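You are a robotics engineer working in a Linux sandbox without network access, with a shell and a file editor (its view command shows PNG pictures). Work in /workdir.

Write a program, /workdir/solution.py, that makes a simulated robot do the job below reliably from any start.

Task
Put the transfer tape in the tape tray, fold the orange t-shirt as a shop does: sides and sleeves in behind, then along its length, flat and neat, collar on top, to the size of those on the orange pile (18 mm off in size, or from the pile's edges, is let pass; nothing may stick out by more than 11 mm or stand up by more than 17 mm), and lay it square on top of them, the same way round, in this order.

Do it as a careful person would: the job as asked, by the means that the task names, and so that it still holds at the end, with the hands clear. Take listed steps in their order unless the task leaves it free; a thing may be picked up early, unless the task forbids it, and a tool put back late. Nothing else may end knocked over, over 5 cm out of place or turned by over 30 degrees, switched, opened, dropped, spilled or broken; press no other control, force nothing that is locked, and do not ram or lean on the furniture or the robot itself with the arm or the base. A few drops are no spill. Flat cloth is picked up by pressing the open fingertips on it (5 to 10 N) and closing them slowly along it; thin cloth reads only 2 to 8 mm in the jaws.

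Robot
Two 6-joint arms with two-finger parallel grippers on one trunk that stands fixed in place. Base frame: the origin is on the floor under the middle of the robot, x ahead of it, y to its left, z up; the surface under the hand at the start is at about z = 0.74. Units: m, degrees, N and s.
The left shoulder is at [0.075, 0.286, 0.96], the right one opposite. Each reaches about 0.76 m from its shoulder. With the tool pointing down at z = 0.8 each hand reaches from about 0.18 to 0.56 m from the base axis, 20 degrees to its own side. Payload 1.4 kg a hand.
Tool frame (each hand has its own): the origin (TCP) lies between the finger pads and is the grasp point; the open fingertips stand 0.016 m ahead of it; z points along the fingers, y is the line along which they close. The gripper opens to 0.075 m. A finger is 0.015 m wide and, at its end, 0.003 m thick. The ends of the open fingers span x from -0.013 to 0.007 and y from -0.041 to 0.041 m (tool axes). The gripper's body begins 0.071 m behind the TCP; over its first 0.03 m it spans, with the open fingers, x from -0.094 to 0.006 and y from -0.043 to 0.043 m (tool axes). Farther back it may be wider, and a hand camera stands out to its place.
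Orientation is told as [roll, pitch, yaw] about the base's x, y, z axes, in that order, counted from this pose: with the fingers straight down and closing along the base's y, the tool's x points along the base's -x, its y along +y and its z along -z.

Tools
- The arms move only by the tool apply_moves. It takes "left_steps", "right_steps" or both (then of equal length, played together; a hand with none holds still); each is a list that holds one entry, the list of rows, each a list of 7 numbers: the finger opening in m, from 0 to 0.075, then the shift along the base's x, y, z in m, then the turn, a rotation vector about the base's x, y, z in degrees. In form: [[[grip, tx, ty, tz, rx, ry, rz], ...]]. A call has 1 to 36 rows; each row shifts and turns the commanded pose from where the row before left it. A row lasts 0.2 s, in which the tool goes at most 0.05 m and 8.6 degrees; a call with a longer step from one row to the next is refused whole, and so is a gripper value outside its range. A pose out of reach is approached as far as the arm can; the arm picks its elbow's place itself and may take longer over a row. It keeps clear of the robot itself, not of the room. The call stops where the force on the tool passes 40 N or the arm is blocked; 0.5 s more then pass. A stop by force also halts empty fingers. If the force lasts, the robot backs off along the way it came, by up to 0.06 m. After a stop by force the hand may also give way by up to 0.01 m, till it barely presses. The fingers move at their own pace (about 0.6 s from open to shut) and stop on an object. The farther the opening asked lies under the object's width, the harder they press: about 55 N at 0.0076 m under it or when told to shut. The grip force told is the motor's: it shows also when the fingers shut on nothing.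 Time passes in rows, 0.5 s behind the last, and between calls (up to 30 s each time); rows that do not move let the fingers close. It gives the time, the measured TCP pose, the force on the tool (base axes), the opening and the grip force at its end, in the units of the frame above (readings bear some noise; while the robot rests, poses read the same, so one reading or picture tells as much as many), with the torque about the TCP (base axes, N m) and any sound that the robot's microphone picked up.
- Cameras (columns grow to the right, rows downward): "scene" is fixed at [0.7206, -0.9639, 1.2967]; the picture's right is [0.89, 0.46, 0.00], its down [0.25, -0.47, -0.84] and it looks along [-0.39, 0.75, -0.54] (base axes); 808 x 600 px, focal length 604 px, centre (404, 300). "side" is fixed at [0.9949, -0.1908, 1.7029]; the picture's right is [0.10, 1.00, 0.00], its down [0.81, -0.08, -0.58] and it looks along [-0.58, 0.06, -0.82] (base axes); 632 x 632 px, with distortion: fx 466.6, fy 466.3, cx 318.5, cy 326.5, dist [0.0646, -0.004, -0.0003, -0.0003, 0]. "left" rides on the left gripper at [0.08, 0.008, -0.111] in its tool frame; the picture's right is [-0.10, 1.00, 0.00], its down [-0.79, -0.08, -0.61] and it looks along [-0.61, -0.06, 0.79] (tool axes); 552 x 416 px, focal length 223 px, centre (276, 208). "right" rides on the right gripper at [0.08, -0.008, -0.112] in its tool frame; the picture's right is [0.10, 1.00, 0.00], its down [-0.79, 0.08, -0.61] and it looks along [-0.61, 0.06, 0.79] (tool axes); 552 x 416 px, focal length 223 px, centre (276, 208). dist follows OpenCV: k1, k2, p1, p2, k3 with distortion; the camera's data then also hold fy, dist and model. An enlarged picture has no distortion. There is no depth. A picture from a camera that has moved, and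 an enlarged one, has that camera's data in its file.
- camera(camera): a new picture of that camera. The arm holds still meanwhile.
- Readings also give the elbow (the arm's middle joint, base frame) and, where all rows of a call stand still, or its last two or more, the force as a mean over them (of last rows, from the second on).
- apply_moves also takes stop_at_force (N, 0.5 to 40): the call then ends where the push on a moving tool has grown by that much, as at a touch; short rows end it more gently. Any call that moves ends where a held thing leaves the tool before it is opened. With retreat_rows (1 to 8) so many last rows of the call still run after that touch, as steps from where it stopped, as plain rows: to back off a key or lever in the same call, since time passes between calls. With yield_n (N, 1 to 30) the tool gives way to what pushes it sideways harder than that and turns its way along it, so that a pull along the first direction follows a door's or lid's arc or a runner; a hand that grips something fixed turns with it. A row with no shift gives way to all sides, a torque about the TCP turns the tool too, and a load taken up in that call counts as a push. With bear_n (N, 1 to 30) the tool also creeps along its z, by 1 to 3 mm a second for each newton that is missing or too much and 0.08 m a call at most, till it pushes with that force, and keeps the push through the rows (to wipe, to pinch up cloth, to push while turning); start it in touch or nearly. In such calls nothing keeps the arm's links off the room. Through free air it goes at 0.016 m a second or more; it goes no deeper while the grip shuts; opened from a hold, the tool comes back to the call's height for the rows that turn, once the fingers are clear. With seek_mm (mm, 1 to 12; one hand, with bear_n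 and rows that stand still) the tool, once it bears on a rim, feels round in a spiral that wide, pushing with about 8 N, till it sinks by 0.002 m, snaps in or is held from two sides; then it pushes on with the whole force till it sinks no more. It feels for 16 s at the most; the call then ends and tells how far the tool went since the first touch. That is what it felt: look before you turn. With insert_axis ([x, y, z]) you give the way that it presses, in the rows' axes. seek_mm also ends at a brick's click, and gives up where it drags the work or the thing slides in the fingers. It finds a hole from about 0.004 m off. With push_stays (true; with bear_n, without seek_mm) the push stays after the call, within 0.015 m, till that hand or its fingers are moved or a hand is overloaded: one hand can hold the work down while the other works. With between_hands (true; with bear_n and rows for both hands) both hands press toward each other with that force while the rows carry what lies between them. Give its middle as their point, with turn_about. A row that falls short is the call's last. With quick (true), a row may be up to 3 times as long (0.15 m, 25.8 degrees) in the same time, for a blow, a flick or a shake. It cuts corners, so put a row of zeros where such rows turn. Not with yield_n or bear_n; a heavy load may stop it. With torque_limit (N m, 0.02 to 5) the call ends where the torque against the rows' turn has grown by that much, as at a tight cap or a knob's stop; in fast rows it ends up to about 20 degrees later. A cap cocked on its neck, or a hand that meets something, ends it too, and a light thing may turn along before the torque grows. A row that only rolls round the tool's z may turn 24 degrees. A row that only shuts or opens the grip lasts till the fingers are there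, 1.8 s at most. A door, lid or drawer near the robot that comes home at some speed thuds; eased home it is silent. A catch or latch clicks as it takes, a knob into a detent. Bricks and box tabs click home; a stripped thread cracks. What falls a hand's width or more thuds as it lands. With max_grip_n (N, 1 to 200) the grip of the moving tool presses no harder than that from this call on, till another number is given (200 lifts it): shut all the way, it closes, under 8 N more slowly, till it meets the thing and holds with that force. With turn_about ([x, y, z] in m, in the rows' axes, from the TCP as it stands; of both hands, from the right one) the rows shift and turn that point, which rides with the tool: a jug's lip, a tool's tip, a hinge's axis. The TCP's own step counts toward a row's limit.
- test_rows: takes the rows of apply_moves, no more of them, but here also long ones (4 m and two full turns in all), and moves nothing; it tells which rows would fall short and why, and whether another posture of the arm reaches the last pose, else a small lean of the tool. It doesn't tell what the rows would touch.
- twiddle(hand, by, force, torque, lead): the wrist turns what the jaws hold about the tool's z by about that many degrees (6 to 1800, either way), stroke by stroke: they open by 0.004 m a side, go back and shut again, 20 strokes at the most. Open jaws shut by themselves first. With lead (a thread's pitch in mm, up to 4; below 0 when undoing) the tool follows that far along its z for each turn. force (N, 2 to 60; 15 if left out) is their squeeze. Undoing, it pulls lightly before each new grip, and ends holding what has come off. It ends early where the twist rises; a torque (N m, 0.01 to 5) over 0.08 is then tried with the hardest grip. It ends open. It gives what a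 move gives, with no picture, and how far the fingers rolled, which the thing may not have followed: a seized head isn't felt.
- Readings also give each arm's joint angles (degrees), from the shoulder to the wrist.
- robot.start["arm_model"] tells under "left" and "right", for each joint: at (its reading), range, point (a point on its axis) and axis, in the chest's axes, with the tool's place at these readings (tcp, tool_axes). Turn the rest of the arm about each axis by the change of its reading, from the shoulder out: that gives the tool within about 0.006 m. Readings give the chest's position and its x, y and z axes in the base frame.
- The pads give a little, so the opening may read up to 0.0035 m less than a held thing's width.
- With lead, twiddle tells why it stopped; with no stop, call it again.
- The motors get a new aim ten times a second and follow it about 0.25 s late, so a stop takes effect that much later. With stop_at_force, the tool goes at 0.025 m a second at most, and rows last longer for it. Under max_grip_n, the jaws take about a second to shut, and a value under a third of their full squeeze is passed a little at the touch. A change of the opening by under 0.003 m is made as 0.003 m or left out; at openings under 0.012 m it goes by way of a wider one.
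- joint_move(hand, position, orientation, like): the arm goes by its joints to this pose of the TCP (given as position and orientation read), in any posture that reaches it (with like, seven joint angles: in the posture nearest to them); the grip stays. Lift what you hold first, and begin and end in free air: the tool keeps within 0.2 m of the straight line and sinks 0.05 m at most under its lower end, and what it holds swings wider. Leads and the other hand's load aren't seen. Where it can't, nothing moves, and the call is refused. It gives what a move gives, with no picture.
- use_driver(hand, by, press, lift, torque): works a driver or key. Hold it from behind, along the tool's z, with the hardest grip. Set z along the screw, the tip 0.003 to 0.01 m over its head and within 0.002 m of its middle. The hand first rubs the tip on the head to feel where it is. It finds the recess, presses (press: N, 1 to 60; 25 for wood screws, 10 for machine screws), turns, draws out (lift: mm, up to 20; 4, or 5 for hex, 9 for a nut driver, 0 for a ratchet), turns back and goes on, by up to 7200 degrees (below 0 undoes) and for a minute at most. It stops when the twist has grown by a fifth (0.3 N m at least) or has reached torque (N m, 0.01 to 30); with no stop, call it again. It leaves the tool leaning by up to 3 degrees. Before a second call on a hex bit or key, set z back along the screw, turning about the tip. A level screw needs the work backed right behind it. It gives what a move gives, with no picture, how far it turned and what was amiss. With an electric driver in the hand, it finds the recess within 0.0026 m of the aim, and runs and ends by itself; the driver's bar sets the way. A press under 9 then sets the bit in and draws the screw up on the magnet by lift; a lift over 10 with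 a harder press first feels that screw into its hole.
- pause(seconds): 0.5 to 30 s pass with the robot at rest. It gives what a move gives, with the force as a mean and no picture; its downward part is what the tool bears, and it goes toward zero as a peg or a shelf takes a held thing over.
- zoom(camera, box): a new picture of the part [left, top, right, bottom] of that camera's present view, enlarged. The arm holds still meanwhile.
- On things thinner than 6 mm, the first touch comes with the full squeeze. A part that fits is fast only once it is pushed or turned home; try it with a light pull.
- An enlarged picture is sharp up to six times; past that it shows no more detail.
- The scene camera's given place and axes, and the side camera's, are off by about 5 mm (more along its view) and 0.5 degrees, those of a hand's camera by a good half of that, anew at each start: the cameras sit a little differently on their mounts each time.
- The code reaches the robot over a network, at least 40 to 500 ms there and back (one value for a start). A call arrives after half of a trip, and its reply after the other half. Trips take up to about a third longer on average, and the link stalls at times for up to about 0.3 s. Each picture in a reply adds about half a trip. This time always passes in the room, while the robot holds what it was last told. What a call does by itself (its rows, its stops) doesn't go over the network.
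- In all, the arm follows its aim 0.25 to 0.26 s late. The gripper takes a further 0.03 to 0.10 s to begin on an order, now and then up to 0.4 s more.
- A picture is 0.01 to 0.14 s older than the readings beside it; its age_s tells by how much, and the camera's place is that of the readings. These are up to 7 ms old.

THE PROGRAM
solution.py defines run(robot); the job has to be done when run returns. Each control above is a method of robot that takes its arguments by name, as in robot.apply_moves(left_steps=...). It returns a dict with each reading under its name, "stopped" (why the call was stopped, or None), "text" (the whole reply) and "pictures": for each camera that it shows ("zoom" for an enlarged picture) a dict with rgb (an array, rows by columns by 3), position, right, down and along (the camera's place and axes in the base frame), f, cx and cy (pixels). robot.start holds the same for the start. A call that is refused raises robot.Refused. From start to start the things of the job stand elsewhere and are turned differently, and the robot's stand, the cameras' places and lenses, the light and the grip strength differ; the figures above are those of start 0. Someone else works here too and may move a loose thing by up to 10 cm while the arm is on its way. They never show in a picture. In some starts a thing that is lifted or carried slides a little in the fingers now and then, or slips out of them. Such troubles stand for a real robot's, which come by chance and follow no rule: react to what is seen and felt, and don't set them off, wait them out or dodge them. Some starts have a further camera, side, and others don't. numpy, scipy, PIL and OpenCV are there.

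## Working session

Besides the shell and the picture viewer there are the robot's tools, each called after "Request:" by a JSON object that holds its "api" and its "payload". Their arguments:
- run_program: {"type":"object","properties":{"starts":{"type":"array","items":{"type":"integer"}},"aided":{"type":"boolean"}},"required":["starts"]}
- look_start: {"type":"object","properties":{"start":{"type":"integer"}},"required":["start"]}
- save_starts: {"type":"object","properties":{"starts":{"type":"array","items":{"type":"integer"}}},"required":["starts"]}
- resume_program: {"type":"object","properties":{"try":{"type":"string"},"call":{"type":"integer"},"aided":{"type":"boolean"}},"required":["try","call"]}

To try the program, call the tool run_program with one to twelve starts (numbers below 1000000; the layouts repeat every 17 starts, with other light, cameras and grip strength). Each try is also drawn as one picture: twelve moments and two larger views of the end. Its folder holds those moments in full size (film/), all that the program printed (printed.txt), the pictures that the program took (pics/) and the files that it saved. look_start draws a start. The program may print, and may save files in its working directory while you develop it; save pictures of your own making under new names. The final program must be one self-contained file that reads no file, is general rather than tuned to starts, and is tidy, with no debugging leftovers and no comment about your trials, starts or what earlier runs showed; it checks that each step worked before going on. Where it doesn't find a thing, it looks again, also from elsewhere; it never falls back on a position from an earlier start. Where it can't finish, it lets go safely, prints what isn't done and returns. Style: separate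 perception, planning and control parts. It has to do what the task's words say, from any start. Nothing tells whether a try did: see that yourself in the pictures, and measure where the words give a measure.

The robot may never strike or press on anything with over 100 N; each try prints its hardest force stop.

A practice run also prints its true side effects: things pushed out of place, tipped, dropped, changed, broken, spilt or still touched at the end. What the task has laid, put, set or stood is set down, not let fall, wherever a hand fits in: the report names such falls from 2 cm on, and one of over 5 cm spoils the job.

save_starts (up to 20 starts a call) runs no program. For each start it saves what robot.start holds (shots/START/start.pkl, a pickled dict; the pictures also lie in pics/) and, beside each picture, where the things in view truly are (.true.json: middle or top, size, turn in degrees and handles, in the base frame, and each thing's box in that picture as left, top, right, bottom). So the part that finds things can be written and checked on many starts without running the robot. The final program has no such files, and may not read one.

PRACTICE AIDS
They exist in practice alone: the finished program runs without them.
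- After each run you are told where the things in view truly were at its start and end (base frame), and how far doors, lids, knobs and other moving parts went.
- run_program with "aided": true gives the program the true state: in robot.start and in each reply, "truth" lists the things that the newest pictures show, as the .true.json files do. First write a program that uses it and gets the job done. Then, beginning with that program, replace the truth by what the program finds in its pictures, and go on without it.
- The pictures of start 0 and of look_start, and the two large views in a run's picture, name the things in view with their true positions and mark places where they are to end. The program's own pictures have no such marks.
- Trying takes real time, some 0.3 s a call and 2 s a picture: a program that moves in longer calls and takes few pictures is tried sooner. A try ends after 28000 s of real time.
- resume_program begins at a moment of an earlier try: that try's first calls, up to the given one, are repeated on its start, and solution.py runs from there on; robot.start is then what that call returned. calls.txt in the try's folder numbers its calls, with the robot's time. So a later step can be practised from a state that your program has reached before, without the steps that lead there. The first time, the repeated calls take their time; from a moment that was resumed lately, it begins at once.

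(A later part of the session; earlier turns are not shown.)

```bash
cd /workdir/src; cat c_see.py
```

```text
# ---------------------------------------------------------------- perception

CELL = 0.004
MAP_CORNER = np.array([0.08, -0.84])
MAP_SHAPE = (172, 400)
MAP_POINTS = MAP_CORNER + CELL * np.indices(MAP_SHAPE).transpose(1, 2, 0)
FINGER_END = np.array([0.0075, 0.0015, 0.016])
FINGER_HULL = np.array([[0.007, -0.003, 0.021], [0.007, 0.006, 0.021], [0.007, 0.023, -0.04], [0.007, 0.023, -0.071],
                        [0.007, -0.003, -0.071], [-0.016, -0.003, 0.016], [-0.05, -0.003, -0.06]])
BODY_HULL = np.array(list(product((-0.094, 0.008), (-0.05, 0.05), (-0.06, -0.11))))

Outline = namedtuple('Outline', 'points normals')
Line = namedtuple('Line', 'point normal')
Cloth = namedtuple('Cloth', 'frame shape marks')


def sample(image, pixels, outside=0.):
    pixels = pixels.astype(np.float32) - 0.5
    return cv2.remap(image, pixels[..., 0], pixels[..., 1], cv2.INTER_LINEAR,
                     borderMode=cv2.BORDER_CONSTANT, borderValue=outside)


def blobs(mask, least):
    contours = cv2.findContours(mask.astype(np.uint8), cv2.RETR_EXTERNAL, cv2.CHAIN_APPROX_NONE)[0]
    return [contour[:, 0] for contour in contours if cv2.contourArea(contour) >= least]


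def opened(mask, size):
    return cv2.morphologyEx(mask.astype(np.uint8), cv2.MORPH_OPEN, np.ones((size, size))) > 0


class View:
    """One picture of a hand camera, sorted by colour, with the pose that the hand read."""

    def __init__(self, picture, arm, reading, gap):
        self.arm, self.reading, self.gap = arm, reading, gap
        self.chain = arm.chain(reading)
        self.focal, self.centre = picture['f'], np.array([picture['cx'], picture['cy']])
        self.given_place = np.array(picture['position'], float)
        self.given_axes = Rotation.from_matrix(
            np.c_[picture['right'], picture['down'], picture['along']]).as_matrix()
        smooth = cv2.GaussianBlur(picture['rgb'].astype(np.float32), (0, 0), 0.7)
        red, self.green, blue = (np.ascontiguousarray(smooth[..., i]) for i in range(3))
        white, free = np.percentile(red, 90), ~self.gripper(red.shape)
        # Where a bright picture clips the red, the hue of green and blue stands in for it.
        self.red = np.maximum(red, (red > 240) * (3.3 * self.green - 2.7 * blue))
        self.redness = np.where(free, (self.red - self.green) / (self.red + self.green + 8), np.nan)
        yellowness = (self.green - blue) / (self.green + blue + 8)
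        self.orange = opened((self.redness > 0.22) & (self.red > 0.28 * white), 3)
        self.pale = (np.abs(self.redness) < 0.13) & (np.abs(yellowness) < 0.2) & (self.green > 0.42 * white)
        self.dark = smooth.max(-1) < 0.36 * white
        self.azure = (blue - red) / (blue + red + 20) > 0.13
        self.edge, self.edge_normals = self.cloth_edge()

    def hand_pixels(self, points, errors):
        """Where points that are given in the tool frame show."""
        return self.pixels(self.reading[0] + (points - FINGERTIP) @ self.reading[1].T, self.mounted(errors))

    def gripper(self, size):
        """The part of the picture that the hand itself covers."""
        mask, finger = np.zeros(size, np.uint8), FINGER_HULL + [0, self.gap / 2, 0]
        for part in (finger, finger * [1, -1, 1], BODY_HULL):
            cv2.fillPoly(mask, [cv2.convexHull(self.hand_pixels(part, self.arm.errors).astype(np.int32))], 1)
        return mask > 0

    def mounted(self, errors):
        """The camera's place and axes on the hand as it was read."""
        return self.given_place + self.given_axes @ errors[12:15] / 1000, self.given_axes @ turn(errors[15:18])

    def camera(self, errors=None):
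        errors = self.arm.errors if errors is None else errors
        place, axes = self.mounted(errors)
        rotation, shift = displacement(self.chain, errors)
        return rotation @ place + shift, rotation @ axes

    def ground(self, pixels, z, errors=None):
        """Where the pixels' rays come down to the height z."""
        place, axes = self.camera(errors)
        rays = np.c_[(pixels - self.centre) / self.focal, np.ones(len(pixels))] @ axes.T
        return place + rays * ((z - place[2]) / np.minimum(rays[:, 2], -0.05))[:, None]

    def pixels(self, points, camera=None):
        place, axes = camera or self.camera()
        seen = (points - place) @ axes
        return np.where(seen[..., 2:] > 0.02,
                        self.centre + self.focal * seen[..., :2] / np.maximum(seen[..., 2:], 0.02), -99.)

    def shows(self, image, points):
        """What a mask or channel of the picture holds at a grid of points."""
        return sample(image.astype(np.float32), self.pixels(points))

    def cloth_edge(self):
        """Subpixel points where orange cloth borders on something pale, with outward normals."""
        pixels = np.vstack(blobs(self.orange, 200) + [np.full((1, 2), -9)])[::2, None] + 0.5
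        soft = cv2.GaussianBlur(self.orange.astype(np.float32), (0, 0), 2)
        slopes = [sample(cv2.Sobel(soft, cv2.CV_32F, *order), pixels) for order in ((1, 0), (0, 1))]
        normals = -unit(np.dstack(slopes))
        probes = pixels + np.linspace(-3, 4, 15)[:, None] * normals
        redness, green = sample(self.redness, probes, np.nan), sample(self.green, probes)
        step = redness[:, 0] - redness[:, -1]
        good = (step > 0.15) & (green[:, -1] > 1.15 * green[:, 0]) & np.isfinite(redness).all(1)
        share = np.clip((redness[good] - redness[good, -1:]) / step[good, None], 0, 1).mean(1)
        return pixels[good, 0] + (7.5 * share - 3)[:, None] * normals[good, 0], normals[good, 0]

    def outline(self, z, errors=None):
        """The cloth's edge at the height z, and the distance that one pixel across it spans."""
        points = self.ground(self.edge, z, errors)
        tangents = self.ground(self.edge + self.edge_normals[:, ::-1] * [1, -1], z, errors) - points
        outward = self.ground(self.edge + self.edge_normals, z, errors) - points
        normals = unit(np.cross(tangents, UP))
        spans = dot(normals, outward)
        return Outline(points, normals * np.sign(spans)[:, None]), np.abs(spans)


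def finger_end_pixels(view, errors):
    return view.hand_pixels((FINGER_END + [0, view.gap / 2, 0]) * [[1, -1, 1], [1, 1, 1]], errors)


def find_finger_ends(views):
    """Where one hand's fingertips show: they alone are dark in all of its pictures."""
    brightest = np.max([view.red for view in views], 0)
    steps = np.arange(-18, 18, 0.25)
    ends = []
    for expected in finger_end_pixels(views[0], USUAL_ERRORS):
        window = sample(brightest, expected + np.dstack(np.meshgrid(steps, steps)))
        labels = cv2.connectedComponents(opened(window < np.percentile(window, [3, 80]).mean(), 5).astype(np.uint8))[1]
        rows, columns = np.nonzero(labels == labels[-1, window[-1].argmin()])
        ends.append(expected + [steps[columns[rows < rows.min() + 8]].mean(), steps[rows.min()]])
    return np.array(ends)


def calibrate(views, shirt):
    """Fits both arms' errors and the flat shirt's place to the pictures; gives the place and misfit."""
    size = len(ERROR_SPREAD)
    arms = {hand: views[hand][0].arm for hand in HANDS}
    ends = {hand: find_finger_ends(views[hand]) for hand in HANDS}
    homes = {hand: arm.base + [0.29, 0, -0.12] for hand, arm in arms.items()}
    home_chains = {hand: arm.chain((homes[hand], tool(0))) for hand, arm in arms.items()}

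    def unpack(x):
        errors = {hand: USUAL_ERRORS + x[i * size:(i + 1) * size] * ERROR_SPREAD for i, hand in enumerate(HANDS)}
        return errors, Frame(shirt.at(*x[-3:-1] / 100), shirt.heading + x[-1])

    def matches(x, reach):
        errors, frame = unpack(x)
        for hand in HANDS:
            for view in views[hand]:
                outline, spans = view.outline(CLOTH, errors[hand])
                local = frame.local(outline.points)
                distances, normals = nearest_side(local, SHIRT)
                good = (np.abs(distances) < reach) & (dot(normals @ frame.axes, outline.normals) > 0.85)
                good &= spans < 0.006
                if good.sum() > 10:
                    yield (hand, view, view.edge[good], normals[good],
                           dot(local, normals)[good] - distances[good], spans[good])

    def misfits(x, pairs):
        errors, frame = unpack(x)
        return [(dot(frame.local(view.ground(edge, CLOTH, errors[hand])), normals) - offsets) / spans
                for hand, view, edge, normals, offsets, spans in pairs]

    def costs(x, pairs, scale):
        errors, edges = unpack(x)[0], np.concatenate(misfits(x, pairs))
        parts = [np.sign(edges) * scale * np.sqrt(np.log1p((edges / scale) ** 2)) / 4, x[:-3]]
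        for hand in HANDS:
            rotation, shift = displacement(home_chains[hand], errors[hand])
            parts.append((rotation @ homes[hand] + shift - homes[hand]) / 0.002)
            parts.append((finger_end_pixels(views[hand][0], errors[hand]) - ends[hand]).ravel() / 0.7)
        return np.concatenate(parts)

    x = np.zeros(2 * size + 3)
    for reach in (0.08, 0.05, 0.03, 0.018, 0.01, 0.007, 0.007):
        pairs = list(matches(x, reach))
        if any(sum(pair[0] == hand for pair in pairs) < 4 for hand in HANDS):
            raise Trouble('too little of the flat shirt is in view')
        x = least_squares(costs, x, args=(pairs, 250 * reach), method='lm', x_scale=1., ftol=1e-3, max_nfev=400).x
    errors, frame = unpack(x)
    for hand in HANDS:
        arms[hand].errors = errors[hand]
    return frame, [np.sqrt(np.mean(misfit ** 2)) for misfit in misfits(x, pairs)]


def map_at(z):
    return np.dstack([MAP_POINTS, np.full(MAP_SHAPE, z)])


def cloth_map(views, z, pile=None):
    """The table's map with 1 where cloth shows, -1 where the table does and 0 where neither."""
    votes = 0
    for view in views:
        near = length(MAP_POINTS - view.camera()[0][:2]) < 1.8 * (view.camera()[0][2] - z)
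        votes = votes + near * (view.shows(view.orange, map_at(z)) - view.shows(view.pale, map_at(z)))
    if pile:
        votes[outside(map_at(z), pile) < 0.015] = 0
    return np.clip(votes, -1, 1).astype(np.float32)


def match_shape(votes, shape, headings):
    """Where a polygon fits the cloth's map best: its frame, and the share of it that agrees."""
    middle = (shape.min(0) + shape.max(0)) / 2
    half = int(length(shape - middle).max() / CELL) + 8
    padded = np.pad(votes, half)
    best = (-np.inf, None)
    for heading in headings:
        corners = Frame([0, 0], heading).world(shape - middle)[:, 1::-1] / CELL + half
        inside = cv2.fillPoly(np.zeros((2 * half + 1,) * 2, np.float32), [np.round(8 * corners).astype(np.int32)],
                              1, shift=3)
        stencil = 2 * inside - cv2.dilate(inside, np.ones((13, 13)))
        scores = cv2.matchTemplate(padded, stencil, cv2.TM_CCORR) / np.abs(stencil).sum()
        if scores.max() > best[0]:
            centre = Frame(MAP_POINTS[np.unravel_index(scores.argmax(), scores.shape)], heading)
            best = (scores.max(), Frame(centre.at(*-middle), heading))
    return best[::-1]


def outline_of(views, z, pile=None):
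    """The cloth's edge from all views, without the coarsely seen parts and the pile's edge."""
    points, normals = [], []
    for view in views:
        outline, spans = view.outline(z)
        good = spans < 0.0035
        if pile:
            good &= (outside(view.ground(view.edge, (TABLE + pile.top) / 2), pile) > 0.025) | (
                dot(unit(outline.points - pile.frame.origin), outline.normals) < 0)
        points.append(outline.points[good])
        normals.append(outline.normals[good])
    return Outline(np.vstack(points), np.vstack(normals))


def fit_side(outline, frame, start, end, reach=0.03):
    """The straight piece of the outline near a counterclockwise side, both in the frame's terms."""
    start, end = np.asarray(start, float), np.asarray(end, float)
    along, middle, half = unit(end - start), (start + end) / 2, length(end - start) / 2
    normal = along[::-1] * [1, -1]
    local = frame.local(outline.points) - middle
    s, offsets = local @ along, local @ normal
    near = (np.abs(s) < half) & (np.abs(offsets) < reach) & (outline.normals @ frame.axes.T @ normal > 0.8)
    if near.sum() < 8 or np.ptp(s[near]) < 0.6 * half:
        raise Trouble('an edge of the cloth is not where it should be')
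    s, offsets = s[near], offsets[near]
    slope, offset = least_squares(lambda x: x[0] * s + x[1] - offsets, [0, np.median(offsets)],
                                  loss='cauchy', f_scale=0.002).x
    return Line(middle + offset * normal, unit(normal - slope * along))


def crossing(first, second):
    return np.linalg.solve([first.normal, second.normal],
                           [first.normal @ first.point, second.normal @ second.point])


def fit_shape(outline, frame, shape):
    """Refines a polygon's frame so that it lies on the outline."""
    for reach in (0.03, 0.02, 0.012, 0.012):
        local = frame.local(outline.points)
        distances, normals = nearest_side(local, shape)
        good = (np.abs(distances) < reach) & (dot(normals @ frame.axes, outline.normals) > 0.85)
        if good.sum() < 30:
            raise Trouble('too little of the cloth is in view')
        slopes = np.c_[normals, dot(normals, local[:, ::-1] * [-1, 1])][good]
        u, v, angle = np.linalg.lstsq(slopes, distances[good], rcond=None)[0]
        frame = Frame(frame.at(u, v), frame.heading + np.degrees(angle))
    return frame


def find_tape(views):
    """The middle of the blue roll, from the view that shows it largest."""
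    found = []
    for view in views:
        for blob in blobs(cv2.dilate(opened(view.azure, 2).astype(np.uint8), np.ones((3, 3))), 60):
            if (blob.min(0) < 2).any() or (blob.max(0) > 2 * view.centre - 3).any():
                continue
            hull = view.ground(cv2.convexHull(blob)[:, 0] + 0.5, TABLE + ROLL_HEIGHT / 2)
            centre, sides, _ = cv2.minAreaRect(hull[:, :2].astype(np.float32))
            if 0.1 < centre[0] < 0.75 and abs(centre[1]) < 0.8 and min(sides) > 0.02 and 0.045 < max(sides) < 0.085:
                found.append((cv2.contourArea(blob), at_height(centre, TABLE)))
    return max(found, key=lambda item: item[0])[1] if found else None


def find_tray(views):
    """The dark tray that stands free on the table."""
    found = []
    for view in views:
        dark, pale = (view.shows(mask, map_at(TABLE + TRAY_HEIGHT / 2)) > 0.5 for mask in (view.dark, view.pale))
        for blob in blobs(opened(dark, 3), 0.007 / CELL ** 2):
            hull = cv2.convexHull(blob)
            inside = cv2.fillPoly(np.zeros(MAP_SHAPE, np.uint8), [hull], 1)
            ring = cv2.dilate(inside, np.ones((15, 15))) > cv2.dilate(inside, np.ones((7, 7)))
            corners = MAP_CORNER + CELL * cv2.boxPoints(cv2.minAreaRect(hull))[:, ::-1]
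            short, long = sorted([corners[1] - corners[0], corners[2] - corners[1]], key=length)
            filled = cv2.contourArea(blob) * CELL ** 2 / (length(short) * length(long))
            if pale[ring].mean() > 0.6 and filled > 0.8 and 0.1 < length(short) < 0.14 and 0.115 < length(long) < 0.16:
                found.append((length(corners.mean(0) - view.camera()[0][:2]),
                              Box(Frame(corners.mean(0), heading_of(long)), length(long), length(short),
                                  TABLE + TRAY_HEIGHT)))
    return min(found, key=lambda item: item[0])[1] if found else None


def tray_is_under(view, tray):
    """Whether no table shows within the tray's rim, in a picture taken over it."""
    edge = tray.frame.world(rim(rectangle(-1, 1, -1, 1) * [tray.length / 2 - 0.016, tray.width / 2 - 0.016]))
    return view.shows(view.pale, edge[None] + TRAY_HEIGHT / 2 * UP).mean() < 0.15


def find_other_cloth(views, shirt):
    """The middle of the largest orange thing beside the flat shirt."""
    votes = cloth_map(views, TABLE + 0.03)
    votes[nearest_side(shirt.local(map_at(CLOTH).reshape(-1, 3)), SHIRT)[0].reshape(MAP_SHAPE) < 0.035] = 0
    found = blobs(opened(votes > 0.5, 5), 0.012 / CELL ** 2)
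    if found:
        return at_height(MAP_CORNER + CELL * np.array(cv2.minAreaRect(max(found, key=cv2.contourArea))[0])[::-1], TABLE)
    return None


def find_hub(views, near, heights):
    """The dark hub of the printed gear, at the height where the views agree on it best."""
    sightings = []
    for view in views:
        islands = []
        contours, nesting = cv2.findContours(view.pale.astype(np.uint8), cv2.RETR_CCOMP, cv2.CHAIN_APPROX_NONE)
        for contour, links in zip(contours, nesting[0]):
            if links[3] >= 0 and cv2.contourArea(contour) > 40:
                centre, sides, _ = cv2.minAreaRect(view.ground(contour[:, 0] + 0.5, np.mean(heights))[:, :2].astype(np.float32))
                pixel = view.pixels(at_height(centre, np.mean(heights))[None])
                if 0.02 < min(sides) and max(sides) < 0.05 and sample(view.red, pixel[None]) < 0.6 * np.median(view.red[view.orange]):
                    islands.append((length(centre - near[:2]), pixel))
        if islands and min(islands)[0] < 0.12:
            sightings.append((view, min(islands)[1]))
    if len(sightings) < min(2, len(heights)):
        raise Trouble('the print is not to be seen')
    places = np.array([[view.ground(pixel, z)[0] for view, pixel in sightings] for z in heights])
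    return places[places.std(1).sum(1).argmin()].mean(0)


def silhouette(views, inner, z):
    """The outline of the piece of cloth round a point, as all views leave it at the height z."""
    steps = np.arange(-0.3, 0.3, 0.001)
    grid = at_height(inner, z) + np.dstack([*np.meshgrid(steps, steps), np.zeros((len(steps),) * 2)])

    def piece(mask):
        return next((blob for blob in blobs(mask, 10000)
                     if cv2.pointPolygonTest(cv2.convexHull(blob), (len(steps) // 2,) * 2, False) > 0), None)

    cloth = bare = np.zeros(grid.shape[:2], bool)
    for view in views:
        place = view.camera()[0]
        orange, within = view.shows(view.orange, grid) > 0.5, np.zeros(cloth.shape, np.uint8)
        blob = piece(orange)
        if blob is not None and cv2.contourArea(blob) > 0.75 * cv2.contourArea(cv2.convexHull(blob)):
            within = cv2.erode(cv2.fillPoly(within, [cv2.convexHull(blob)], 1), np.ones((13, 13)))
        steep = length((grid - place) * FLAT) < 1.3 * (place[2] - z)
        pale = view.shows(view.pale, grid) > 0.5
        cloth, bare = cloth | orange | (pale & (within > 0)), bare | (steep & pale & (within == 0))
    blob = piece(opened(cloth & ~bare, 7))
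    if blob is None:
        raise Trouble('the cloth is not where it should be')
    columns, rows = blob.T
    points = grid[rows, columns]
    normals = unit(np.cross(UP, np.roll(points, -4, 0) - np.roll(points, 4, 0)))
    sure = cv2.dilate(bare.astype(np.uint8), np.ones((9, 9)))[rows, columns] > 0
    return Outline(points[sure], normals[sure])


def edge_before(outline, frame, v):
    """How far along a frame the cloth begins at a distance v across it."""
    local = frame.local(outline.points)
    near = (np.abs(local[:, 1] - v) < 0.005) & (outline.normals @ frame.along < -0.3)
    if near.sum() < 4:
        raise Trouble('an edge of the cloth is not in view')
    return np.median(local[near, 0])


def box_round(outline, collar, top):
    """The box round a folded shirt whose collar lies roughly in the given heading."""
    hull = outline.points[cv2.convexHull(outline.points[:, :2].astype(np.float32), returnPoints=False)[:, 0]]
    centre, _, angle = cv2.minAreaRect(hull[:, :2].astype(np.float32))
    heading = min(angle + np.arange(4) * 90, key=lambda heading: abs(wrap(heading - collar)))
    steps = np.linspace(-0.07, 0.07, 9)
    for _ in range(3):
        frame = Frame(centre, wrap(heading))
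        edge = rim(frame.local(hull), 40)
        edge = edge[edge[:, 0].argsort()]
        sides = [np.interp(steps, *edge[edge[:, 1] * sign > 0.05].T) for sign in (1, -1)]
        heading += np.degrees(np.polyfit(steps, np.mean(sides, 0), 1)[0])
    low, high = frame.local(hull).min(0), frame.local(hull).max(0)
    frame = Frame(frame.at(*(low + high) / 2), frame.heading)
    box = Box(frame, *(high - low), top, frame.local(hull))
    if not (0.17 < box.width < 0.27 and 0.19 < box.length < 0.29):
        raise Trouble('the cloth has not the size of a folded shirt')
    return box


def find_pile(views, near):
    """The top shirt of the pile, whose collar lies on the far side from the print, and the print's hub."""
    hub = find_hub(views, near, TABLE + np.arange(0.015, 0.08, 0.001))
    outline = silhouette(views, hub, hub[2] - 0.003)
    centre = cv2.minAreaRect(outline.points[:, :2].astype(np.float32))[0]
    return box_round(outline, heading_of(centre - hub[:2]), hub[2]), hub


def find_packet(views, expected):
    """The folded shirt on the table."""
    return box_round(silhouette(views, expected.origin, TABLE + 0.008), expected.heading, TABLE + 0.025)


def find_on_pile(views, packet, pile):
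    """The folded shirt's frame and corners, from what it adds to the pile's outline."""
    points = silhouette(views, pile.frame.origin, pile.top + 0.006).points
    directions = np.array([toward(heading) for heading in range(0, 360, 5)]).T
    seen, bare = (points @ directions).max(0), (pile.frame.world(pile.shape) @ directions).max(0)

    def placed(x):
        return Frame(pile.frame.at(*x[:2]), pile.frame.heading + np.degrees(x[2] / CORNER_RADIUS))

    def misfits(x):
        return np.r_[np.maximum((placed(x).world(packet.shape) @ directions).max(0) + x[3], bare) - seen, 3 * x[3]]

    best = min((least_squares(misfits, guess + (0,), loss='soft_l1', f_scale=0.003, max_nfev=25)
                for guess in product((-0.015, 0.015), repeat=3)), key=lambda fit: fit.cost)
    log('   on pile misfit %.1f grown %.1f' % (1000 * np.sqrt(np.mean(best.fun ** 2)), 1000 * best.x[3]))  # DEV
    if np.sqrt(np.mean(best.fun ** 2)) > 0.012:
        raise Trouble('the shirt on the pile has lost its shape')
    frame = placed(best.x)
    outermost = frame.world(corners_of(frame.local(points)))
    in_sight = nearest_side(pile.frame.local(outermost), pile.shape)[0] > 0.004
    return frame, np.where(in_sight[:, None], outermost, frame.world(corners_of(packet.shape)))


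def lies_at(views, frame, shape, pile):
    """Whether the pictures bear out that cloth of this shape lies in the frame."""
    votes = cloth_map(views, CLOTH + 0.004)
    points, votes = map_at(CLOTH)[votes != 0], votes[votes != 0]
    beyond = nearest_side(frame.local(points), shape)[0]
    telling = (np.abs(np.abs(beyond) - 0.035) < 0.015) & (outside(points, pile) > 0.06)
    log('   lies_at', (votes * beyond > 0)[telling].sum(), telling.sum())  # DEV
    return (votes * beyond > 0)[telling].sum() <= 0.15 * telling.sum()


def measure_open_side(shirt, outline, half):
    """With one side folded in: that fold, the free corner of the hem, and the free cuff from the sleeve's tip."""
    near = fit_side(outline, shirt, (0.45, half), (0.05, half))
    side, hem, cuff, top = (fit_side(outline, shirt, start * MIRROR, end * MIRROR) for start, end in (
        (ARMPIT + [0.14, 0], HEM), (HEM, HEM * [1, 0]), (SLEEVE_TIP, CUFF_END), (SHOULDER_OUT, SLEEVE_TOP)))
    fold = Frame(shirt.at(*near.point), shirt.heading + heading_of(near.normal) - 90)
    return (Frame(fold.at(-near.point[0]), fold.heading), shirt.at(*crossing(side, hem)),
            Frame(shirt.at(*crossing(cuff, top)), shirt.heading + heading_of(cuff.normal) + 90))


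def measure_strip(shirt, outline, views, half):
    """With both sides in: the frame midway between the folds, the width, and the shoulders' edges by the folds."""
    left = fit_side(outline, shirt, (0.46, half), (0.04, half))
    right = fit_side(outline, shirt, (0.04, -half), (0.46, -half))
    middle = Frame(shirt.at(*(left.point + right.point) / 2), shirt.heading + heading_of(left.normal - right.normal) - 90)
    strip, collar_end, shoulders = Frame(middle.at(-0.25), middle.heading), silhouette(views, middle.at(-0.15), CLOTH + 0.004), {}
    for hand, side in SIDE.items():
        ends = [(0.03, side * half), (0.09, side * half)][::-side]
        v = fit_side(collar_end, strip, *ends).point[1] - side * V['inset']
        shoulders[hand] = np.array([edge_before(collar_end, strip, v), v])
    log('   taper %.1f' % wrap(heading_of(left.normal) - heading_of(-right.normal)))  # DEV
    return strip, left.point[1] - right.point[1], shoulders


def find_hem(outline, strip, width):
    """The middle of the hem, after the strip was lifted by its shoulders."""
    hem = fit_side(outline, strip, (0.22, -0.08), (0.22, 0.08), 0.08)
    end = hem.point[0]
    right = fit_side(outline, strip, (end - 0.08, -width / 2), (end - 0.005, -width / 2), 0.04)
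    corner = Frame(strip.at(*crossing(hem, right)), strip.heading + heading_of(hem.normal))
    return Frame(corner.at(0, width / 2), corner.heading)
```

```bash
cd /workdir/src; cat d_plan.py e_ctl.py
```

```text
# ---------------------------------------------------------------- planning

MOUNTING_PLATE = (np.array([0, 0, 0.885]), np.array([0.155, 0.45, 0.035]))
FAR_EDGE = 0.735
LINE_OF_SIGHT = unit(np.array([-0.3, 0, 1]))
HANDOVER = np.array([0.42, 0, CLOTH])
CARRY_HEIGHT = 0.04
SHIRT_MIDDLE = 0.23
HALF_LENGTH = 0.243
# Dragged by a corner, a folded shirt follows like a trailer this long and at this angle to its collar.
TRAILER, TRAILER_ANGLE, TRAILER_ANGLE_ON_PILE = 0.2, 38, 45
FRICTION_RADIUS = 0.095


def raised(pose, height):
    return pose[0] + height * UP, pose[1]


def step_of(paths, index):
    return {hand: path[index] for hand, path in paths.items()}


def frames_between(start, pivot, place, heading, count=10):
    """The frames of cloth that is turned about a point of its axis while this moves to a place."""
    return [Frame(Frame(start.at(pivot) + share * (2 - share) * (place - start.at(pivot)), angle).at(-pivot), angle)
            for share in np.linspace(0, 1, count) for angle in [start.heading + share * wrap(heading - start.heading)]]


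class Planner:
    """Finds poses and paths within the arms' range and clear of the robot, the pile and the tray."""

    def __init__(self, arms):
        self.arms = arms
        self.pile = self.tray = None

    def boxes(self):
        return [box for box in (self.pile, self.tray) if box]

    def faults(self, tips, axes):
        """For each step of a path, how far it leaves the arms' range or comes too near to something."""
        found, balls = [], {}
        for hand in tips:
            beyond, balls[hand] = self.arms[hand].posture(tips[hand], axes[hand])
            x, z = balls[hand][..., 0], balls[hand][..., 2]
            plate = length(np.maximum(np.abs(balls[hand] - MOUNTING_PLATE[0]) - MOUNTING_PLATE[1], 0))
            column = length(np.maximum(np.abs(balls[hand] - self.arms[hand].base) - 0.04 * UP, 0))
            room = np.min([z - TABLE] + [np.hypot(np.maximum(outside(balls[hand], box), 0), np.maximum(z - box.top, 0))
                                         for box in self.boxes()], 0)
            found += [beyond, 500 * (BALL_RADII + 0.014 - plate), 500 * (BALL_RADII + 0.07 - column)[:, :10],
                      500 * (BALL_RADII + 0.008 - room)[:, 1:], 500 * (BALL_RADII + x - FAR_EDGE)]
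        if len(tips) == 2:
            gaps = length(balls['left'][:, :, None] - balls['right'][:, None]) - BALL_RADII[:, None] - BALL_RADII
            found.append(500 * (0.02 - gaps.min(2)))
        return np.maximum(np.hstack(found), 0)

    def worst_faults(self, hand, tips, axes):
        return self.faults({hand: tips}, {hand: axes}).max(1)

    def eased(self, paths, level=(), fixed=()):
        """Leans and turns the tools as little as it takes to make the fingertips' paths possible.

        At the steps in `level` both fingertips of a hand stay equally high; those in `fixed` stay as they are.
        """
        hands = list(paths)
        count = len(paths[hands[0]])
        tips = {hand: np.array([tip for tip, _ in paths[hand]]) for hand in hands}
        wanted = {hand: np.array([axes for _, axes in paths[hand]]) for hand in hands}
        levelled, free = np.zeros((count, 1)), np.ones((count, 1))
        levelled[list(level)], free[list(fixed)] = 40, 0

        def turned(changes):
            return {hand: turn(change * FLAT) @ turn(change * UP) @ wanted[hand]
                    for hand, change in zip(hands, np.hsplit(changes * free, len(hands)))}

        def costs(x):
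            changes = x.reshape(count, -1)
            axes = turned(changes)
            return np.hstack([levelled * np.array([axes[hand][:, 2, 1] for hand in hands]).T,
                              changes * np.tile([1, 1, 2.5], len(hands)) / 30,
                              np.diff(changes * free, axis=0, prepend=(changes * free)[:1]) / 15,
                              self.faults(tips, axes)]).ravel()

        x = np.zeros(count * 3 * len(hands))
        if self.faults(tips, wanted).max() > 0:
            block = np.ones((len(costs(x)) // count, 3 * len(hands)))
            x = least_squares(costs, x, jac_sparsity=kron(diags([1., 1.], [0, -1], (count, count)), block),
                              x_scale=10., ftol=1e-4, max_nfev=150).x
        axes = turned(x.reshape(count, -1))
        self.last = (self.faults(tips, axes).max(), np.abs(x.reshape(count, -1)).max(0).round())  # DEV
        return {hand: list(zip(tips[hand], axes[hand])) for hand in hands}

    def swing(self, starts, goals, clearance, count=7):
        """Ways through free air round the arms' bases, with a clearance over what lies beneath them."""
        def polar(base, tip, axes):
            azimuth = heading_of(tip - base)
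            lean = unit(np.cross(axes[:, 2], UP)) * np.degrees(np.arccos(np.clip(-axes[2, 2], -1, 1)))
            twist = wrap(heading_of(-(turn(-lean) @ axes)[:, 0]) - azimuth)
            return np.r_[length((tip - base) * FLAT), azimuth, max(tip[2], TABLE + clearance), twist, lean]

        paths = {}
        for hand, goal in goals.items():
            base, paths[hand] = self.arms[hand].base, [starts[hand]]
            for reach, azimuth, z, twist, *lean in np.linspace(polar(base, *starts[hand]), polar(base, *goal), count):
                tip = base + reach * toward(azimuth)
                z = max([z] + [box.top + clearance for box in self.boxes() if outside(tip, box) < 0.06])
                paths[hand].append((at_height(tip, z), turn(lean) @ tool(azimuth + twist)))
            paths[hand].append(goal)
        return {hand: path[1:] for hand, path in self.eased(paths, fixed=[0, -1]).items()}

    def rest_pose(self, hand):
        return at_height(self.arms[hand].base + [0.28, 0.06 * SIDE[hand], 0], 0.9), tool(-50 * SIDE[hand])

    def view_pose(self, hand, target, distance, twist=0., slant=(0., 0.), divide=None, floor=0.83):
        """A pose from which the camera sees the target, on the hand's own side of y = divide.

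        The twist of the tool and the slant of the look (outward, inward to the other arm) are wishes,
        counted from the arm's line and mirrored for the right hand.
        """
        arm, side = self.arms[hand], SIDE[hand]
        azimuth = heading_of(target - arm.base)
        out, left = toward(azimuth), toward(azimuth + 90)
        twists, outward, leftward, scales = np.array(list(product(
            range(-105, 106, 15), range(-21, 57, 7), range(-30, 31, 10), (1, 0.85, 0.7)))).T
        axes = turn(leftward[:, None] * out - outward[:, None] * left) @ turn(twists[:, None] * UP) @ tool(azimuth)
        sight = axes @ LINE_OF_SIGHT
        tips = target - distance * scales[:, None] * sight - axes @ CAMERA
        wished = turn(-side * slant[1] * out - slant[0] * left) @ -UP
        cost = (np.abs(twists - side * twist) / 60 + 4 * length(sight - wished) + 4 * (1 - scales)
                + 5 * self.worst_faults(hand, tips, axes) + 500 * np.maximum(floor - tips[:, 2], 0))
        if divide is not None:
            over = side * (divide - arm.posture(tips, axes)[1][..., 1]) + BALL_RADII + 0.015
            cost += 500 * np.maximum(over.max(1), 0)
        return tips[cost.argmin()], axes[cost.argmin()]

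    def roll_grips(self, hand, places):
        """Poses that hold the roll at the places, all with the least lean that reaches them, or None."""
        twists, options = np.arange(-100, 101, 10), []
        for lean in range(0, 57, 4):
            poses, total = [], lean / 20
            for place in places:
                yaws = heading_of(place - self.arms[hand].base) + twists
                axes = np.array([tool(yaw, lean, yaw) for yaw in yaws])
                tips = place + (0.006 + lean / 20000) * UP + 0.008 * axes[..., 2] * FLAT
                fingers = tips + np.array([-0.045, 0.045])[:, None, None] * axes[..., 1]
                cost = np.abs(twists) / 90 + 500 * np.maximum(0.012 - outside(fingers, self.pile).min(0), 0)
                cost += sum(5 * self.worst_faults(hand, tips + rise * UP, axes) for rise in (0, CARRY_HEIGHT))
                poses.append((tips[cost.argmin()], axes[cost.argmin()]))
                total += cost.min()
            options.append((total, poses))
        total, poses = min(options, key=lambda option: option[0])
        return poses if total < 12 else None

    def crowding(self, frames, outline):
        """How much cloth that passes through the frames would rub on the pile or the tray, or leave the table."""
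        points = np.array([frame.world(rim(outline)) for frame in frames])
        room = np.min([outside(points, box) for box in self.boxes()] + [FAR_EDGE - points[..., 0]], 0).min(1)
        return (np.maximum(0.03 - room, 0) ** 2).sum() / 0.01 ** 2

    def slide(self, frames, contacts):
        """Paths of fingertips that bear on the cloth at (u, v, yaw) while it passes through the frames."""
        return self.eased({hand: [(frame.at(u, v), tool(frame.heading + yaw)) for frame in frames]
                           for hand, (u, v, yaw) in contacts.items()}, level=range(len(frames)))

    def spin(self, shirt):
        """Turns the flat shirt to lie across the robot's front, collar to the right."""
        options = [frames_between(shirt.frame, SHIRT_MIDDLE, np.array([0.4, y, CLOTH]), 95)
                   for y in np.arange(-0.14, 0.15, 0.01)]
        frames = min(options, key=lambda frames: self.crowding(frames + 3 * frames[-1:], SHIRT)
                     + 20 * abs(frames[-1].at(SHIRT_MIDDLE)[1]))
        return self.slide(frames, {'left': (0.36, 0.125, -35), 'right': (0.075, -0.15, -65)}), frames[-1]

    def flip(self, shirt, fold):
        """Lifts the shirt by the line of its far fold and lays it face down, that fold next to the robot."""
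        laid = Frame([0.195 + fold, shirt.at(SHIRT_MIDDLE)[1] - SHIRT_MIDDLE], 90)
        paths = {}
        for hand, u in (('left', 0.45), ('right', 0.05)):
            start, end = shirt.at(u, -fold - 0.003), laid.at(u + 0.004 * SIDE[hand], fold)
            top = np.array([0.62, end[1], CLOTH + 0.385])
            tips = [start + share * (top - start) * [share, share, 1] for share in (0, 0.08, 0.3, 0.55, 0.8, 1)]
            tips += [end + 0.01 * UP + share * (top - end - 0.01 * UP) for share in (0.85, 0.65, 0.45, 0.27, 0.12, 0)]
            yaws = np.interp(range(12), [0, 5], [shirt.heading - 90, 0]) - 90 * SIDE[hand]
            leans = np.interp(range(12), [7, 11], [0, 25])
            paths[hand] = [(tip, tool(yaw, lean, 180)) for tip, yaw, lean in zip(tips, yaws, leans)]
        return self.eased(paths, level=[0]), laid

    def fold_over(self, fold, grips):
        """Arches from points, gripped at a yaw that changes on the way, over a line at a distance from the fold."""
        paths = {}
        for hand, (start, width, first, last, lean) in grips.items():
            radius = -fold.local(start)[1] - width - 0.015
            paths[hand] = [(start + radius * (1 - np.cos(angle)) * fold.across
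                            + (0.55 * radius * np.sin(angle) + 0.018 * min(1, angle)) * UP,
                            tool(fold.heading + np.interp(angle, [0.4, 2.6], [first, last]),
                                 lean * angle / np.pi, fold.heading + 90))
                           for angle in np.radians([0, 25, 60, 90, 120, 150, 180])]
        return self.eased(paths, level=[0])

    def side_fold(self, fold, hem_corner, cuff, width, deeper):
        """Folds the second side in by the hem's corner and the sleeve's tip; a little narrower at the sleeve."""
        tip = cuff.at(0.02 + deeper, 0.014 + deeper)
        yaw = min(range(0, -36, -5), key=lambda yaw: -yaw / 5 + self.worst_faults(
            'right', tip[None], tool(fold.heading + yaw, 15, fold.heading + yaw)[None])[0])
        log('   sleeve yaw', yaw)  # DEV
        return self.fold_over(fold, {
            'left': (hem_corner + (0.015 + deeper) * (fold.across - fold.along), width, -180, -180, 0),
            'right': (tip, width - V['taper'], yaw, yaw / 2 + V['spsi'], 15)})

    def strip_slide(self, strip):
        """Turns the strip to where both hands can fold it along its length."""
        options = []
        for heading, y in product(range(36, 61, 4), np.arange(-0.26, 0.05, 0.015)):
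            fold = Frame([0.25, y], heading)
            frames = frames_between(strip.frame, 0.35, fold.at(0.41), heading)
            options.append((self.crowding(frames + 3 * [frames[-1], fold], strip.shape)
                            + (abs(y + 0.17) / 0.05) ** 2 + (abs(heading - 42) / 10) ** 2, frames))
        cost, frames = min(options, key=lambda option: option[0])
        self.cost = cost  # DEV
        return self.slide(frames, {'left': (0.4, 0, -90), 'right': (0.05, 0, -90)}), frames[-1]

    def shoulders(self, frame, grips, steps, level=()):
        """Paths of the hands that hold the shoulders, through steps of (advance, height, lean)."""
        return self.eased({hand: [(frame.at(u + advance, v) + height * UP,
                                   turn(lean * frame.across) @ tool(frame.heading - 90 - 25 * SIDE[hand]))
                                  for advance, height, lean in steps] for hand, (u, v) in grips.items()}, level)

    def collar_lift(self, strip, grips):
        """Lifts the strip by its shoulders, which draws the hem nearer."""
        return self.shoulders(strip, grips, [(0, 0, 0), (0, 0.03, 0), (-0.012, 0.12, 0), (-0.04, 0.21, 0),
                                             (-0.08, 0.265, 0)], [0])

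    def collar_lay(self, hem, grips):
        """Lays the lifted shoulders on the hem (a frame at its middle), the collar flush with it."""
        return self.shoulders(hem, {hand: (-u - V['short'], v) for hand, (u, v) in grips.items()},
                              [(-0.185, 0.215, 0), (-0.12, 0.16, 7), (-0.06, 0.105, 13), (-0.015, 0.05, 20),
                               (0, 0.022, 20), (0, 0.016, 20)])

    def packet_slide(self, packet):
        """Brings the folded shirt to where its way onto the pile begins."""
        pile, outline = self.pile.frame, rectangle(-1, 1, -1, 1) * [packet.length / 2, packet.width / 2]
        options = [frames_between(packet.frame, 0, pile.at(0.155 - back, 0.36), pile.heading + 45)
                   for back in np.arange(0, 0.1, 0.01)]
        frames = min(options, key=lambda frames: self.crowding(frames[-1:], outline)
                     + 100 * length(frames[-1].origin - options[0][-1].origin))
        return self.slide(frames, {'right': (0, 0, -45)}), frames[-1]

    def drag(self, packet, deeper, count=16):
        """Tows the folded shirt by the right end of its fold up onto the pile, so that it ends in line with it."""
        grip, top = corners_of(packet.shape)[0] + [0.005 + deeper, 0.016 + deeper], self.pile.top
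        first = toward(packet.frame.heading + TRAILER_ANGLE)
        last = toward(self.pile.frame.heading + V['final'])
        start, end = packet.frame.at(*grip) + TRAILER * first, self.pile.frame.at(*grip) + TRAILER * last
        way = length(end - start)
        knots = np.array([start, start - 0.3 * way * first, end + 0.45 * way * last, end])
        t = np.linspace(0, 1, count)[:, None]
        axle = np.hstack([(1 - t) ** 3, 3 * t * (1 - t) ** 2, 3 * t ** 2 * (1 - t), t ** 3]) @ knots
        ahead = unit(np.hstack([(1 - t) ** 2, 2 * t * (1 - t), t ** 2]) @ np.diff(knots, axis=0))
        tips = axle + TRAILER * ahead
        gone = np.r_[0, np.cumsum(length(np.diff(tips, axis=0)))]
        tips[:, 2] = np.interp(gone, [0, 0.07, gone[-1] - 0.08, gone[-1]], [CLOTH, top + V['top'], top + V['top'], top + 0.018])
        yaws = heading_of(-ahead) - TRAILER_ANGLE - 90
        return self.eased({'right': [(tip, tool(yaw)) for tip, yaw in zip(tips, yaws)]}, level=[0])

    def misplacement(self, frame):
        """How a shirt in this frame lies off the pile: along, across, and turned (as the way of a corner)."""
        turned = np.radians(wrap(frame.heading - self.pile.frame.heading))
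        return np.r_[self.pile.frame.local(frame.origin), CORNER_RADIUS * turned]

    def tug(self, frame, corners, deeper):
        """The outward pull at a corner that best squares the shirt on the pile, and the way inward from that corner."""
        wrong, pile, axes, options = self.misplacement(frame), self.pile.frame, tool(frame.heading - 90), []
        for corner, (end, side) in zip(corners, DIAGONALS):
            inward = -end * frame.along
            grip = at_height(corner + (0.005 * (end < 0) + deeper) * inward - (0.017 + deeper) * side * frame.across,
                             self.pile.top + 0.012)
            lever = (grip - frame.origin) * FLAT
            awkward = min(self.worst_faults('right', grip[None], axes[None])[0], 20) * 0.00015
            for angle in range(-50, 51, 10):
                pull = toward(heading_of(lever) + angle)
                spin = np.cross(lever, pull) / FRICTION_RADIUS ** 2
                effect = np.r_[pile.axes @ pull, CORNER_RADIUS * spin[2]]
                amount = max(-dot(wrong, effect) / dot(effect, effect), 0)
                options.append((length(wrong + amount * effect) + abs(angle) / 50000 + awkward, grip, inward,
                                amount * (pull + np.cross(spin, lever)) + 0.004 * end * inward))
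        left, grip, inward, way = min(options, key=lambda option: option[0])
        log('   tug at', pile.local(grip), 'by', pile.axes @ way, 'leaves %.4f' % left)  # DEV
        path = [(grip, axes), (grip + 0.014 * UP + 0.008 * inward, axes), (grip + way + 0.014 * UP, axes), (grip + way + 0.006 * UP, axes)]
        return self.eased({'right': path}, level=range(len(path))), inward


# ---------------------------------------------------------------- control

ROW_TIME = 0.2
WIDE_OPEN = 0.075
DOWNWARD = [0, 0, -1]
CLEARANCE = 0.1
HOVER_HEIGHT = 0.06
FIRM_PINCH = 0.0015


class Hands:
    """Moves both hands in true poses, and takes their pictures."""

    def __init__(self, robot):
        self.robot, self.reply = robot, robot.start
        chest, axes = np.array(robot.start['chest position']), np.array(robot.start['chest axes'])
        self.arms = {}
        for hand in HANDS:
            joints = np.array(robot.start['arm_model'][hand]['point']) @ axes + chest
            self.arms[hand] = Arm(at_height(joints[0], joints[1][2]))
        self.planner = Planner(self.arms)
        self.opening = dict.fromkeys(HANDS, WIDE_OPEN)

    def reading(self, hand):
        axes = Rotation.from_euler('xyz', self.reply[hand + '_orientation'], degrees=True).as_matrix() @ tool(0)
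        return np.array(self.reply[hand + '_position']) + axes @ FINGERTIP, axes

    def pose(self, hand):
        return self.arms[hand].true_pose(self.reading(hand))

    def gap(self, hand):
        return self.reply[hand + '_finger_gap']

    def look(self, hands):
        """A picture of each hand's camera, once the arms have come to rest."""
        for _ in range(4):
            before = [self.reading(hand)[0] for hand in hands]
            self.reply = self.robot.pause(seconds=0.5)
            if length(np.array([self.reading(hand)[0] for hand in hands]) - before).max() < 0.001:
                break
        return [View(self.picture(hand), self.arms[hand], self.reading(hand), self.gap(hand)) for hand in hands]

    def picture(self, hand):
        return self.robot.camera(camera=hand)['pictures'][hand]

    def send(self, rows, **options):
        for first in range(0, max(map(len, rows.values())), 36):
            steps = {hand + '_steps': [np.array(part[first:first + 36], float).tolist()] for hand, part in rows.items()}
            self.reply = self.robot.apply_moves(**steps, **options)
            if self.reply['stopped']:
                break
        self.opening.update({hand: part[-1][0] for hand, part in rows.items()})

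    def grip(self, hands, *openings, **options):
        self.send({hand: [[opening] + [0] * 6 for opening in openings] for hand in hands}, **options)

    def follow(self, paths, speed, opening=None, since=None, **options):
        """Goes through the poses, from where the hands are or by the steps from the poses in `since`."""
        aims = {hand: [self.arms[hand].reading_for(since[hand]) if since else self.reading(hand)]
                + [self.arms[hand].reading_for(pose) for pose in path] for hand, path in paths.items()}
        places = {hand: np.array([tip - axes @ FINGERTIP for tip, axes in aim]) for hand, aim in aims.items()}
        turns = {hand: Rotation.from_matrix([axes for _, axes in aim]) for hand, aim in aims.items()}
        times = np.max([np.maximum(length(np.diff(places[hand], axis=0)) / speed,
                                   np.degrees((turns[hand][1:] * turns[hand][:-1].inv()).magnitude()) / 42)
                        for hand in paths], 0)
        clock = np.r_[0, np.cumsum(times + 1e-6)]
        ticks = np.linspace(0, clock[-1], int(np.ceil(clock[-1] / ROW_TIME)) + 1)
        rows = {}
        for hand in paths:
            shifts = np.diff([np.interp(ticks, clock, line) for line in places[hand].T]).T
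            tools = Slerp(clock, turns[hand])(ticks)
            rows[hand] = np.c_[np.full(len(shifts), self.opening[hand] if opening is None else opening),
                               shifts, (tools[1:] * tools[:-1].inv()).as_rotvec(degrees=True)]
        self.send(rows, **options)

    def off(self, goals):
        return max(length(self.pose(hand)[0] - goal[0]) for hand, goal in goals.items())

    def settle(self, goals, tolerance=0.002):
        """Makes up for what the soft joints fall short of a pose."""
        for _ in range(3):
            if self.off(goals) < tolerance:
                return
            self.follow({hand: [goal] for hand, goal in goals.items()}, 0.08)
        log('   unsettled', *[(1000 * (self.pose(h)[0] - p[0])).round(1) for h, p in goals.items()]) if self.off(goals) > 0.006 else 0  # DEV
        if self.off(goals) > 0.015:
            raise Mishap('a hand does not get to its place')

    def swing(self, goals, opening=None, clearance=CLEARANCE, speed=0.24):
        self.follow(self.planner.swing({hand: self.pose(hand) for hand in goals}, goals, clearance), speed, opening)
        return self.off(goals) < 0.035

    def rest(self, hands):
        for hand in hands:
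            if self.off({hand: self.planner.rest_pose(hand)}) > 0.035:
                self.swing({hand: self.planner.rest_pose(hand)})

    def travel(self, goals, opening):
        """Goes through free air; where that is held up, one hand after the other, by way of their rests."""
        if not self.swing(goals, opening):
            log('   travel held up', self.off(goals))  # DEV
            self.rest(HANDS)
            if not all([self.swing({hand: goal}, opening) for hand, goal in goals.items()]):
                raise Mishap('a hand does not get to its place')

    def hover(self, poses, opening):
        self.travel({hand: raised(pose, HOVER_HEIGHT) for hand, pose in poses.items()}, opening)

    def press(self, poses, force):
        """Sets the open fingertips down at the poses and bears on them."""
        self.settle({hand: raised(pose, 0.032) for hand, pose in poses.items()}, 0.004)
        self.settle({hand: raised(pose, 0.01) for hand, pose in poses.items()})
        log('   over', *[(1000 * (self.pose(h)[0] - p[0])).round(1) for h, p in poses.items()])  # DEV
        self.send({hand: [[self.opening[hand]] + [0] * 6] * 6 for hand in poses}, bear_n=force, insert_axis=DOWNWARD)
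        log('   bear', *[(1000 * (self.pose(h)[0] - p[0])).round(1) for h, p in poses.items()])  # DEV

    def slide(self, paths):
        """Takes the cloth along under the open fingertips."""
        self.press(step_of(paths, 0), 4)
        self.follow(step_of(paths, slice(1, None)), 0.09, since=step_of(paths, 0), bear_n=4, insert_axis=DOWNWARD)
        log('   slid', *[(1000 * (self.pose(h)[0] - p[-1][0])).round(1) for h, p in paths.items()])  # DEV
        self.follow({hand: [(at_height(path[-1][0], self.pose(hand)[0][2]), path[-1][1])] for hand, path in paths.items()},
                    0.05, bear_n=4, insert_axis=DOWNWARD)
        self.withdraw(paths)

    def pinch(self, poses, creep=np.zeros(3)):
        """Pinches up cloth and lifts it a little; the hands shift by `creep` while the fingers shut."""
        self.press(poses, 8)
        openings = [*np.arange(max(self.opening[hand] for hand in poses) - 0.01, 0.0115, -0.01), 0]
        step = creep / len(openings) - 1e-4 * UP
        self.send({hand: [[opening, *step, 0, 0, 0] for opening in openings] for hand in poses})
        log('   shut', *[(1000 * (self.pose(h)[0] - p[0])).round(1) for h, p in poses.items()], [self.gap(h) for h in poses])  # DEV
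        self.follow({hand: [raised(self.pose(hand), 0.025)] for hand in poses}, 0.1)
        log('   lift', *[(1000 * (self.pose(h)[0] - p[0])).round(1) for h, p in poses.items()], [self.gap(h) for h in poses])  # DEV
        if min(map(self.gap, poses)) < FIRM_PINCH:
            raise Mishap('the cloth cannot be pinched up')

    def carry(self, paths, speed):
        """Takes pinched cloth along the paths; where an arm falls short, on from the next step."""
        done, count = 1, max(map(len, paths.values()))
        while done < count:
            self.follow(step_of(paths, slice(done, None)), speed)
            log('   carried', *[(1000 * (self.pose(h)[0] - p[-1][0])).round(1) for h, p in paths.items()], [self.gap(h) for h in paths])  # DEV
            done += 1 + np.argmin([self.off(step_of(paths, index)) for index in range(done, count)])
            if min(map(self.gap, paths)) < FIRM_PINCH / 2:
                self.follow(step_of(paths, slice(done - 1, 0, -1)), speed)
                raise Mishap('the cloth slipped from the fingers')

    def stroke_out(self, ends, way):
        """Lets go low over the cloth and moves on, so that the pinched ends lie down flat."""
        self.settle(ends)
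        self.grip(ends, 0.02)
        self.follow(self.planner.eased({hand: [(tip + share * way, axes) for share in (0.5, 1)]
                                        for hand, (tip, axes) in ends.items()}), 0.06)
        self.withdraw(ends)

    def let_go(self):
        """Sets down whatever the hands have shut on, and opens them."""
        tips = {hand: self.pose(hand)[0] for hand in HANDS if self.opening[hand] == 0}
        if tips:
            floors = {hand: max([CLOTH] + [box.top for box in self.planner.boxes() if outside(tip, box) < 0.02])
                      for hand, tip in tips.items()}
            self.follow({hand: [(at_height(tip, floors[hand] + 0.01), self.pose(hand)[1])] for hand, tip in tips.items()}, 0.08)
            self.release(tips, min(max(map(self.gap, tips)) + 0.02, WIDE_OPEN))

    def holds_roll(self, hand):
        return 0.03 < self.gap(hand) < 0.06

    def withdraw(self, hands, distance=0.045):
        poses = {hand: self.pose(hand) for hand in hands}
        self.follow({hand: [(tip + distance * unit(UP - 2 * axes[:, 2]), axes)] for hand, (tip, axes) in poses.items()}, 0.12)

    def release(self, hands, opening=0.022, **options):
        self.grip(hands, opening, **options)
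        self.withdraw(hands)
```

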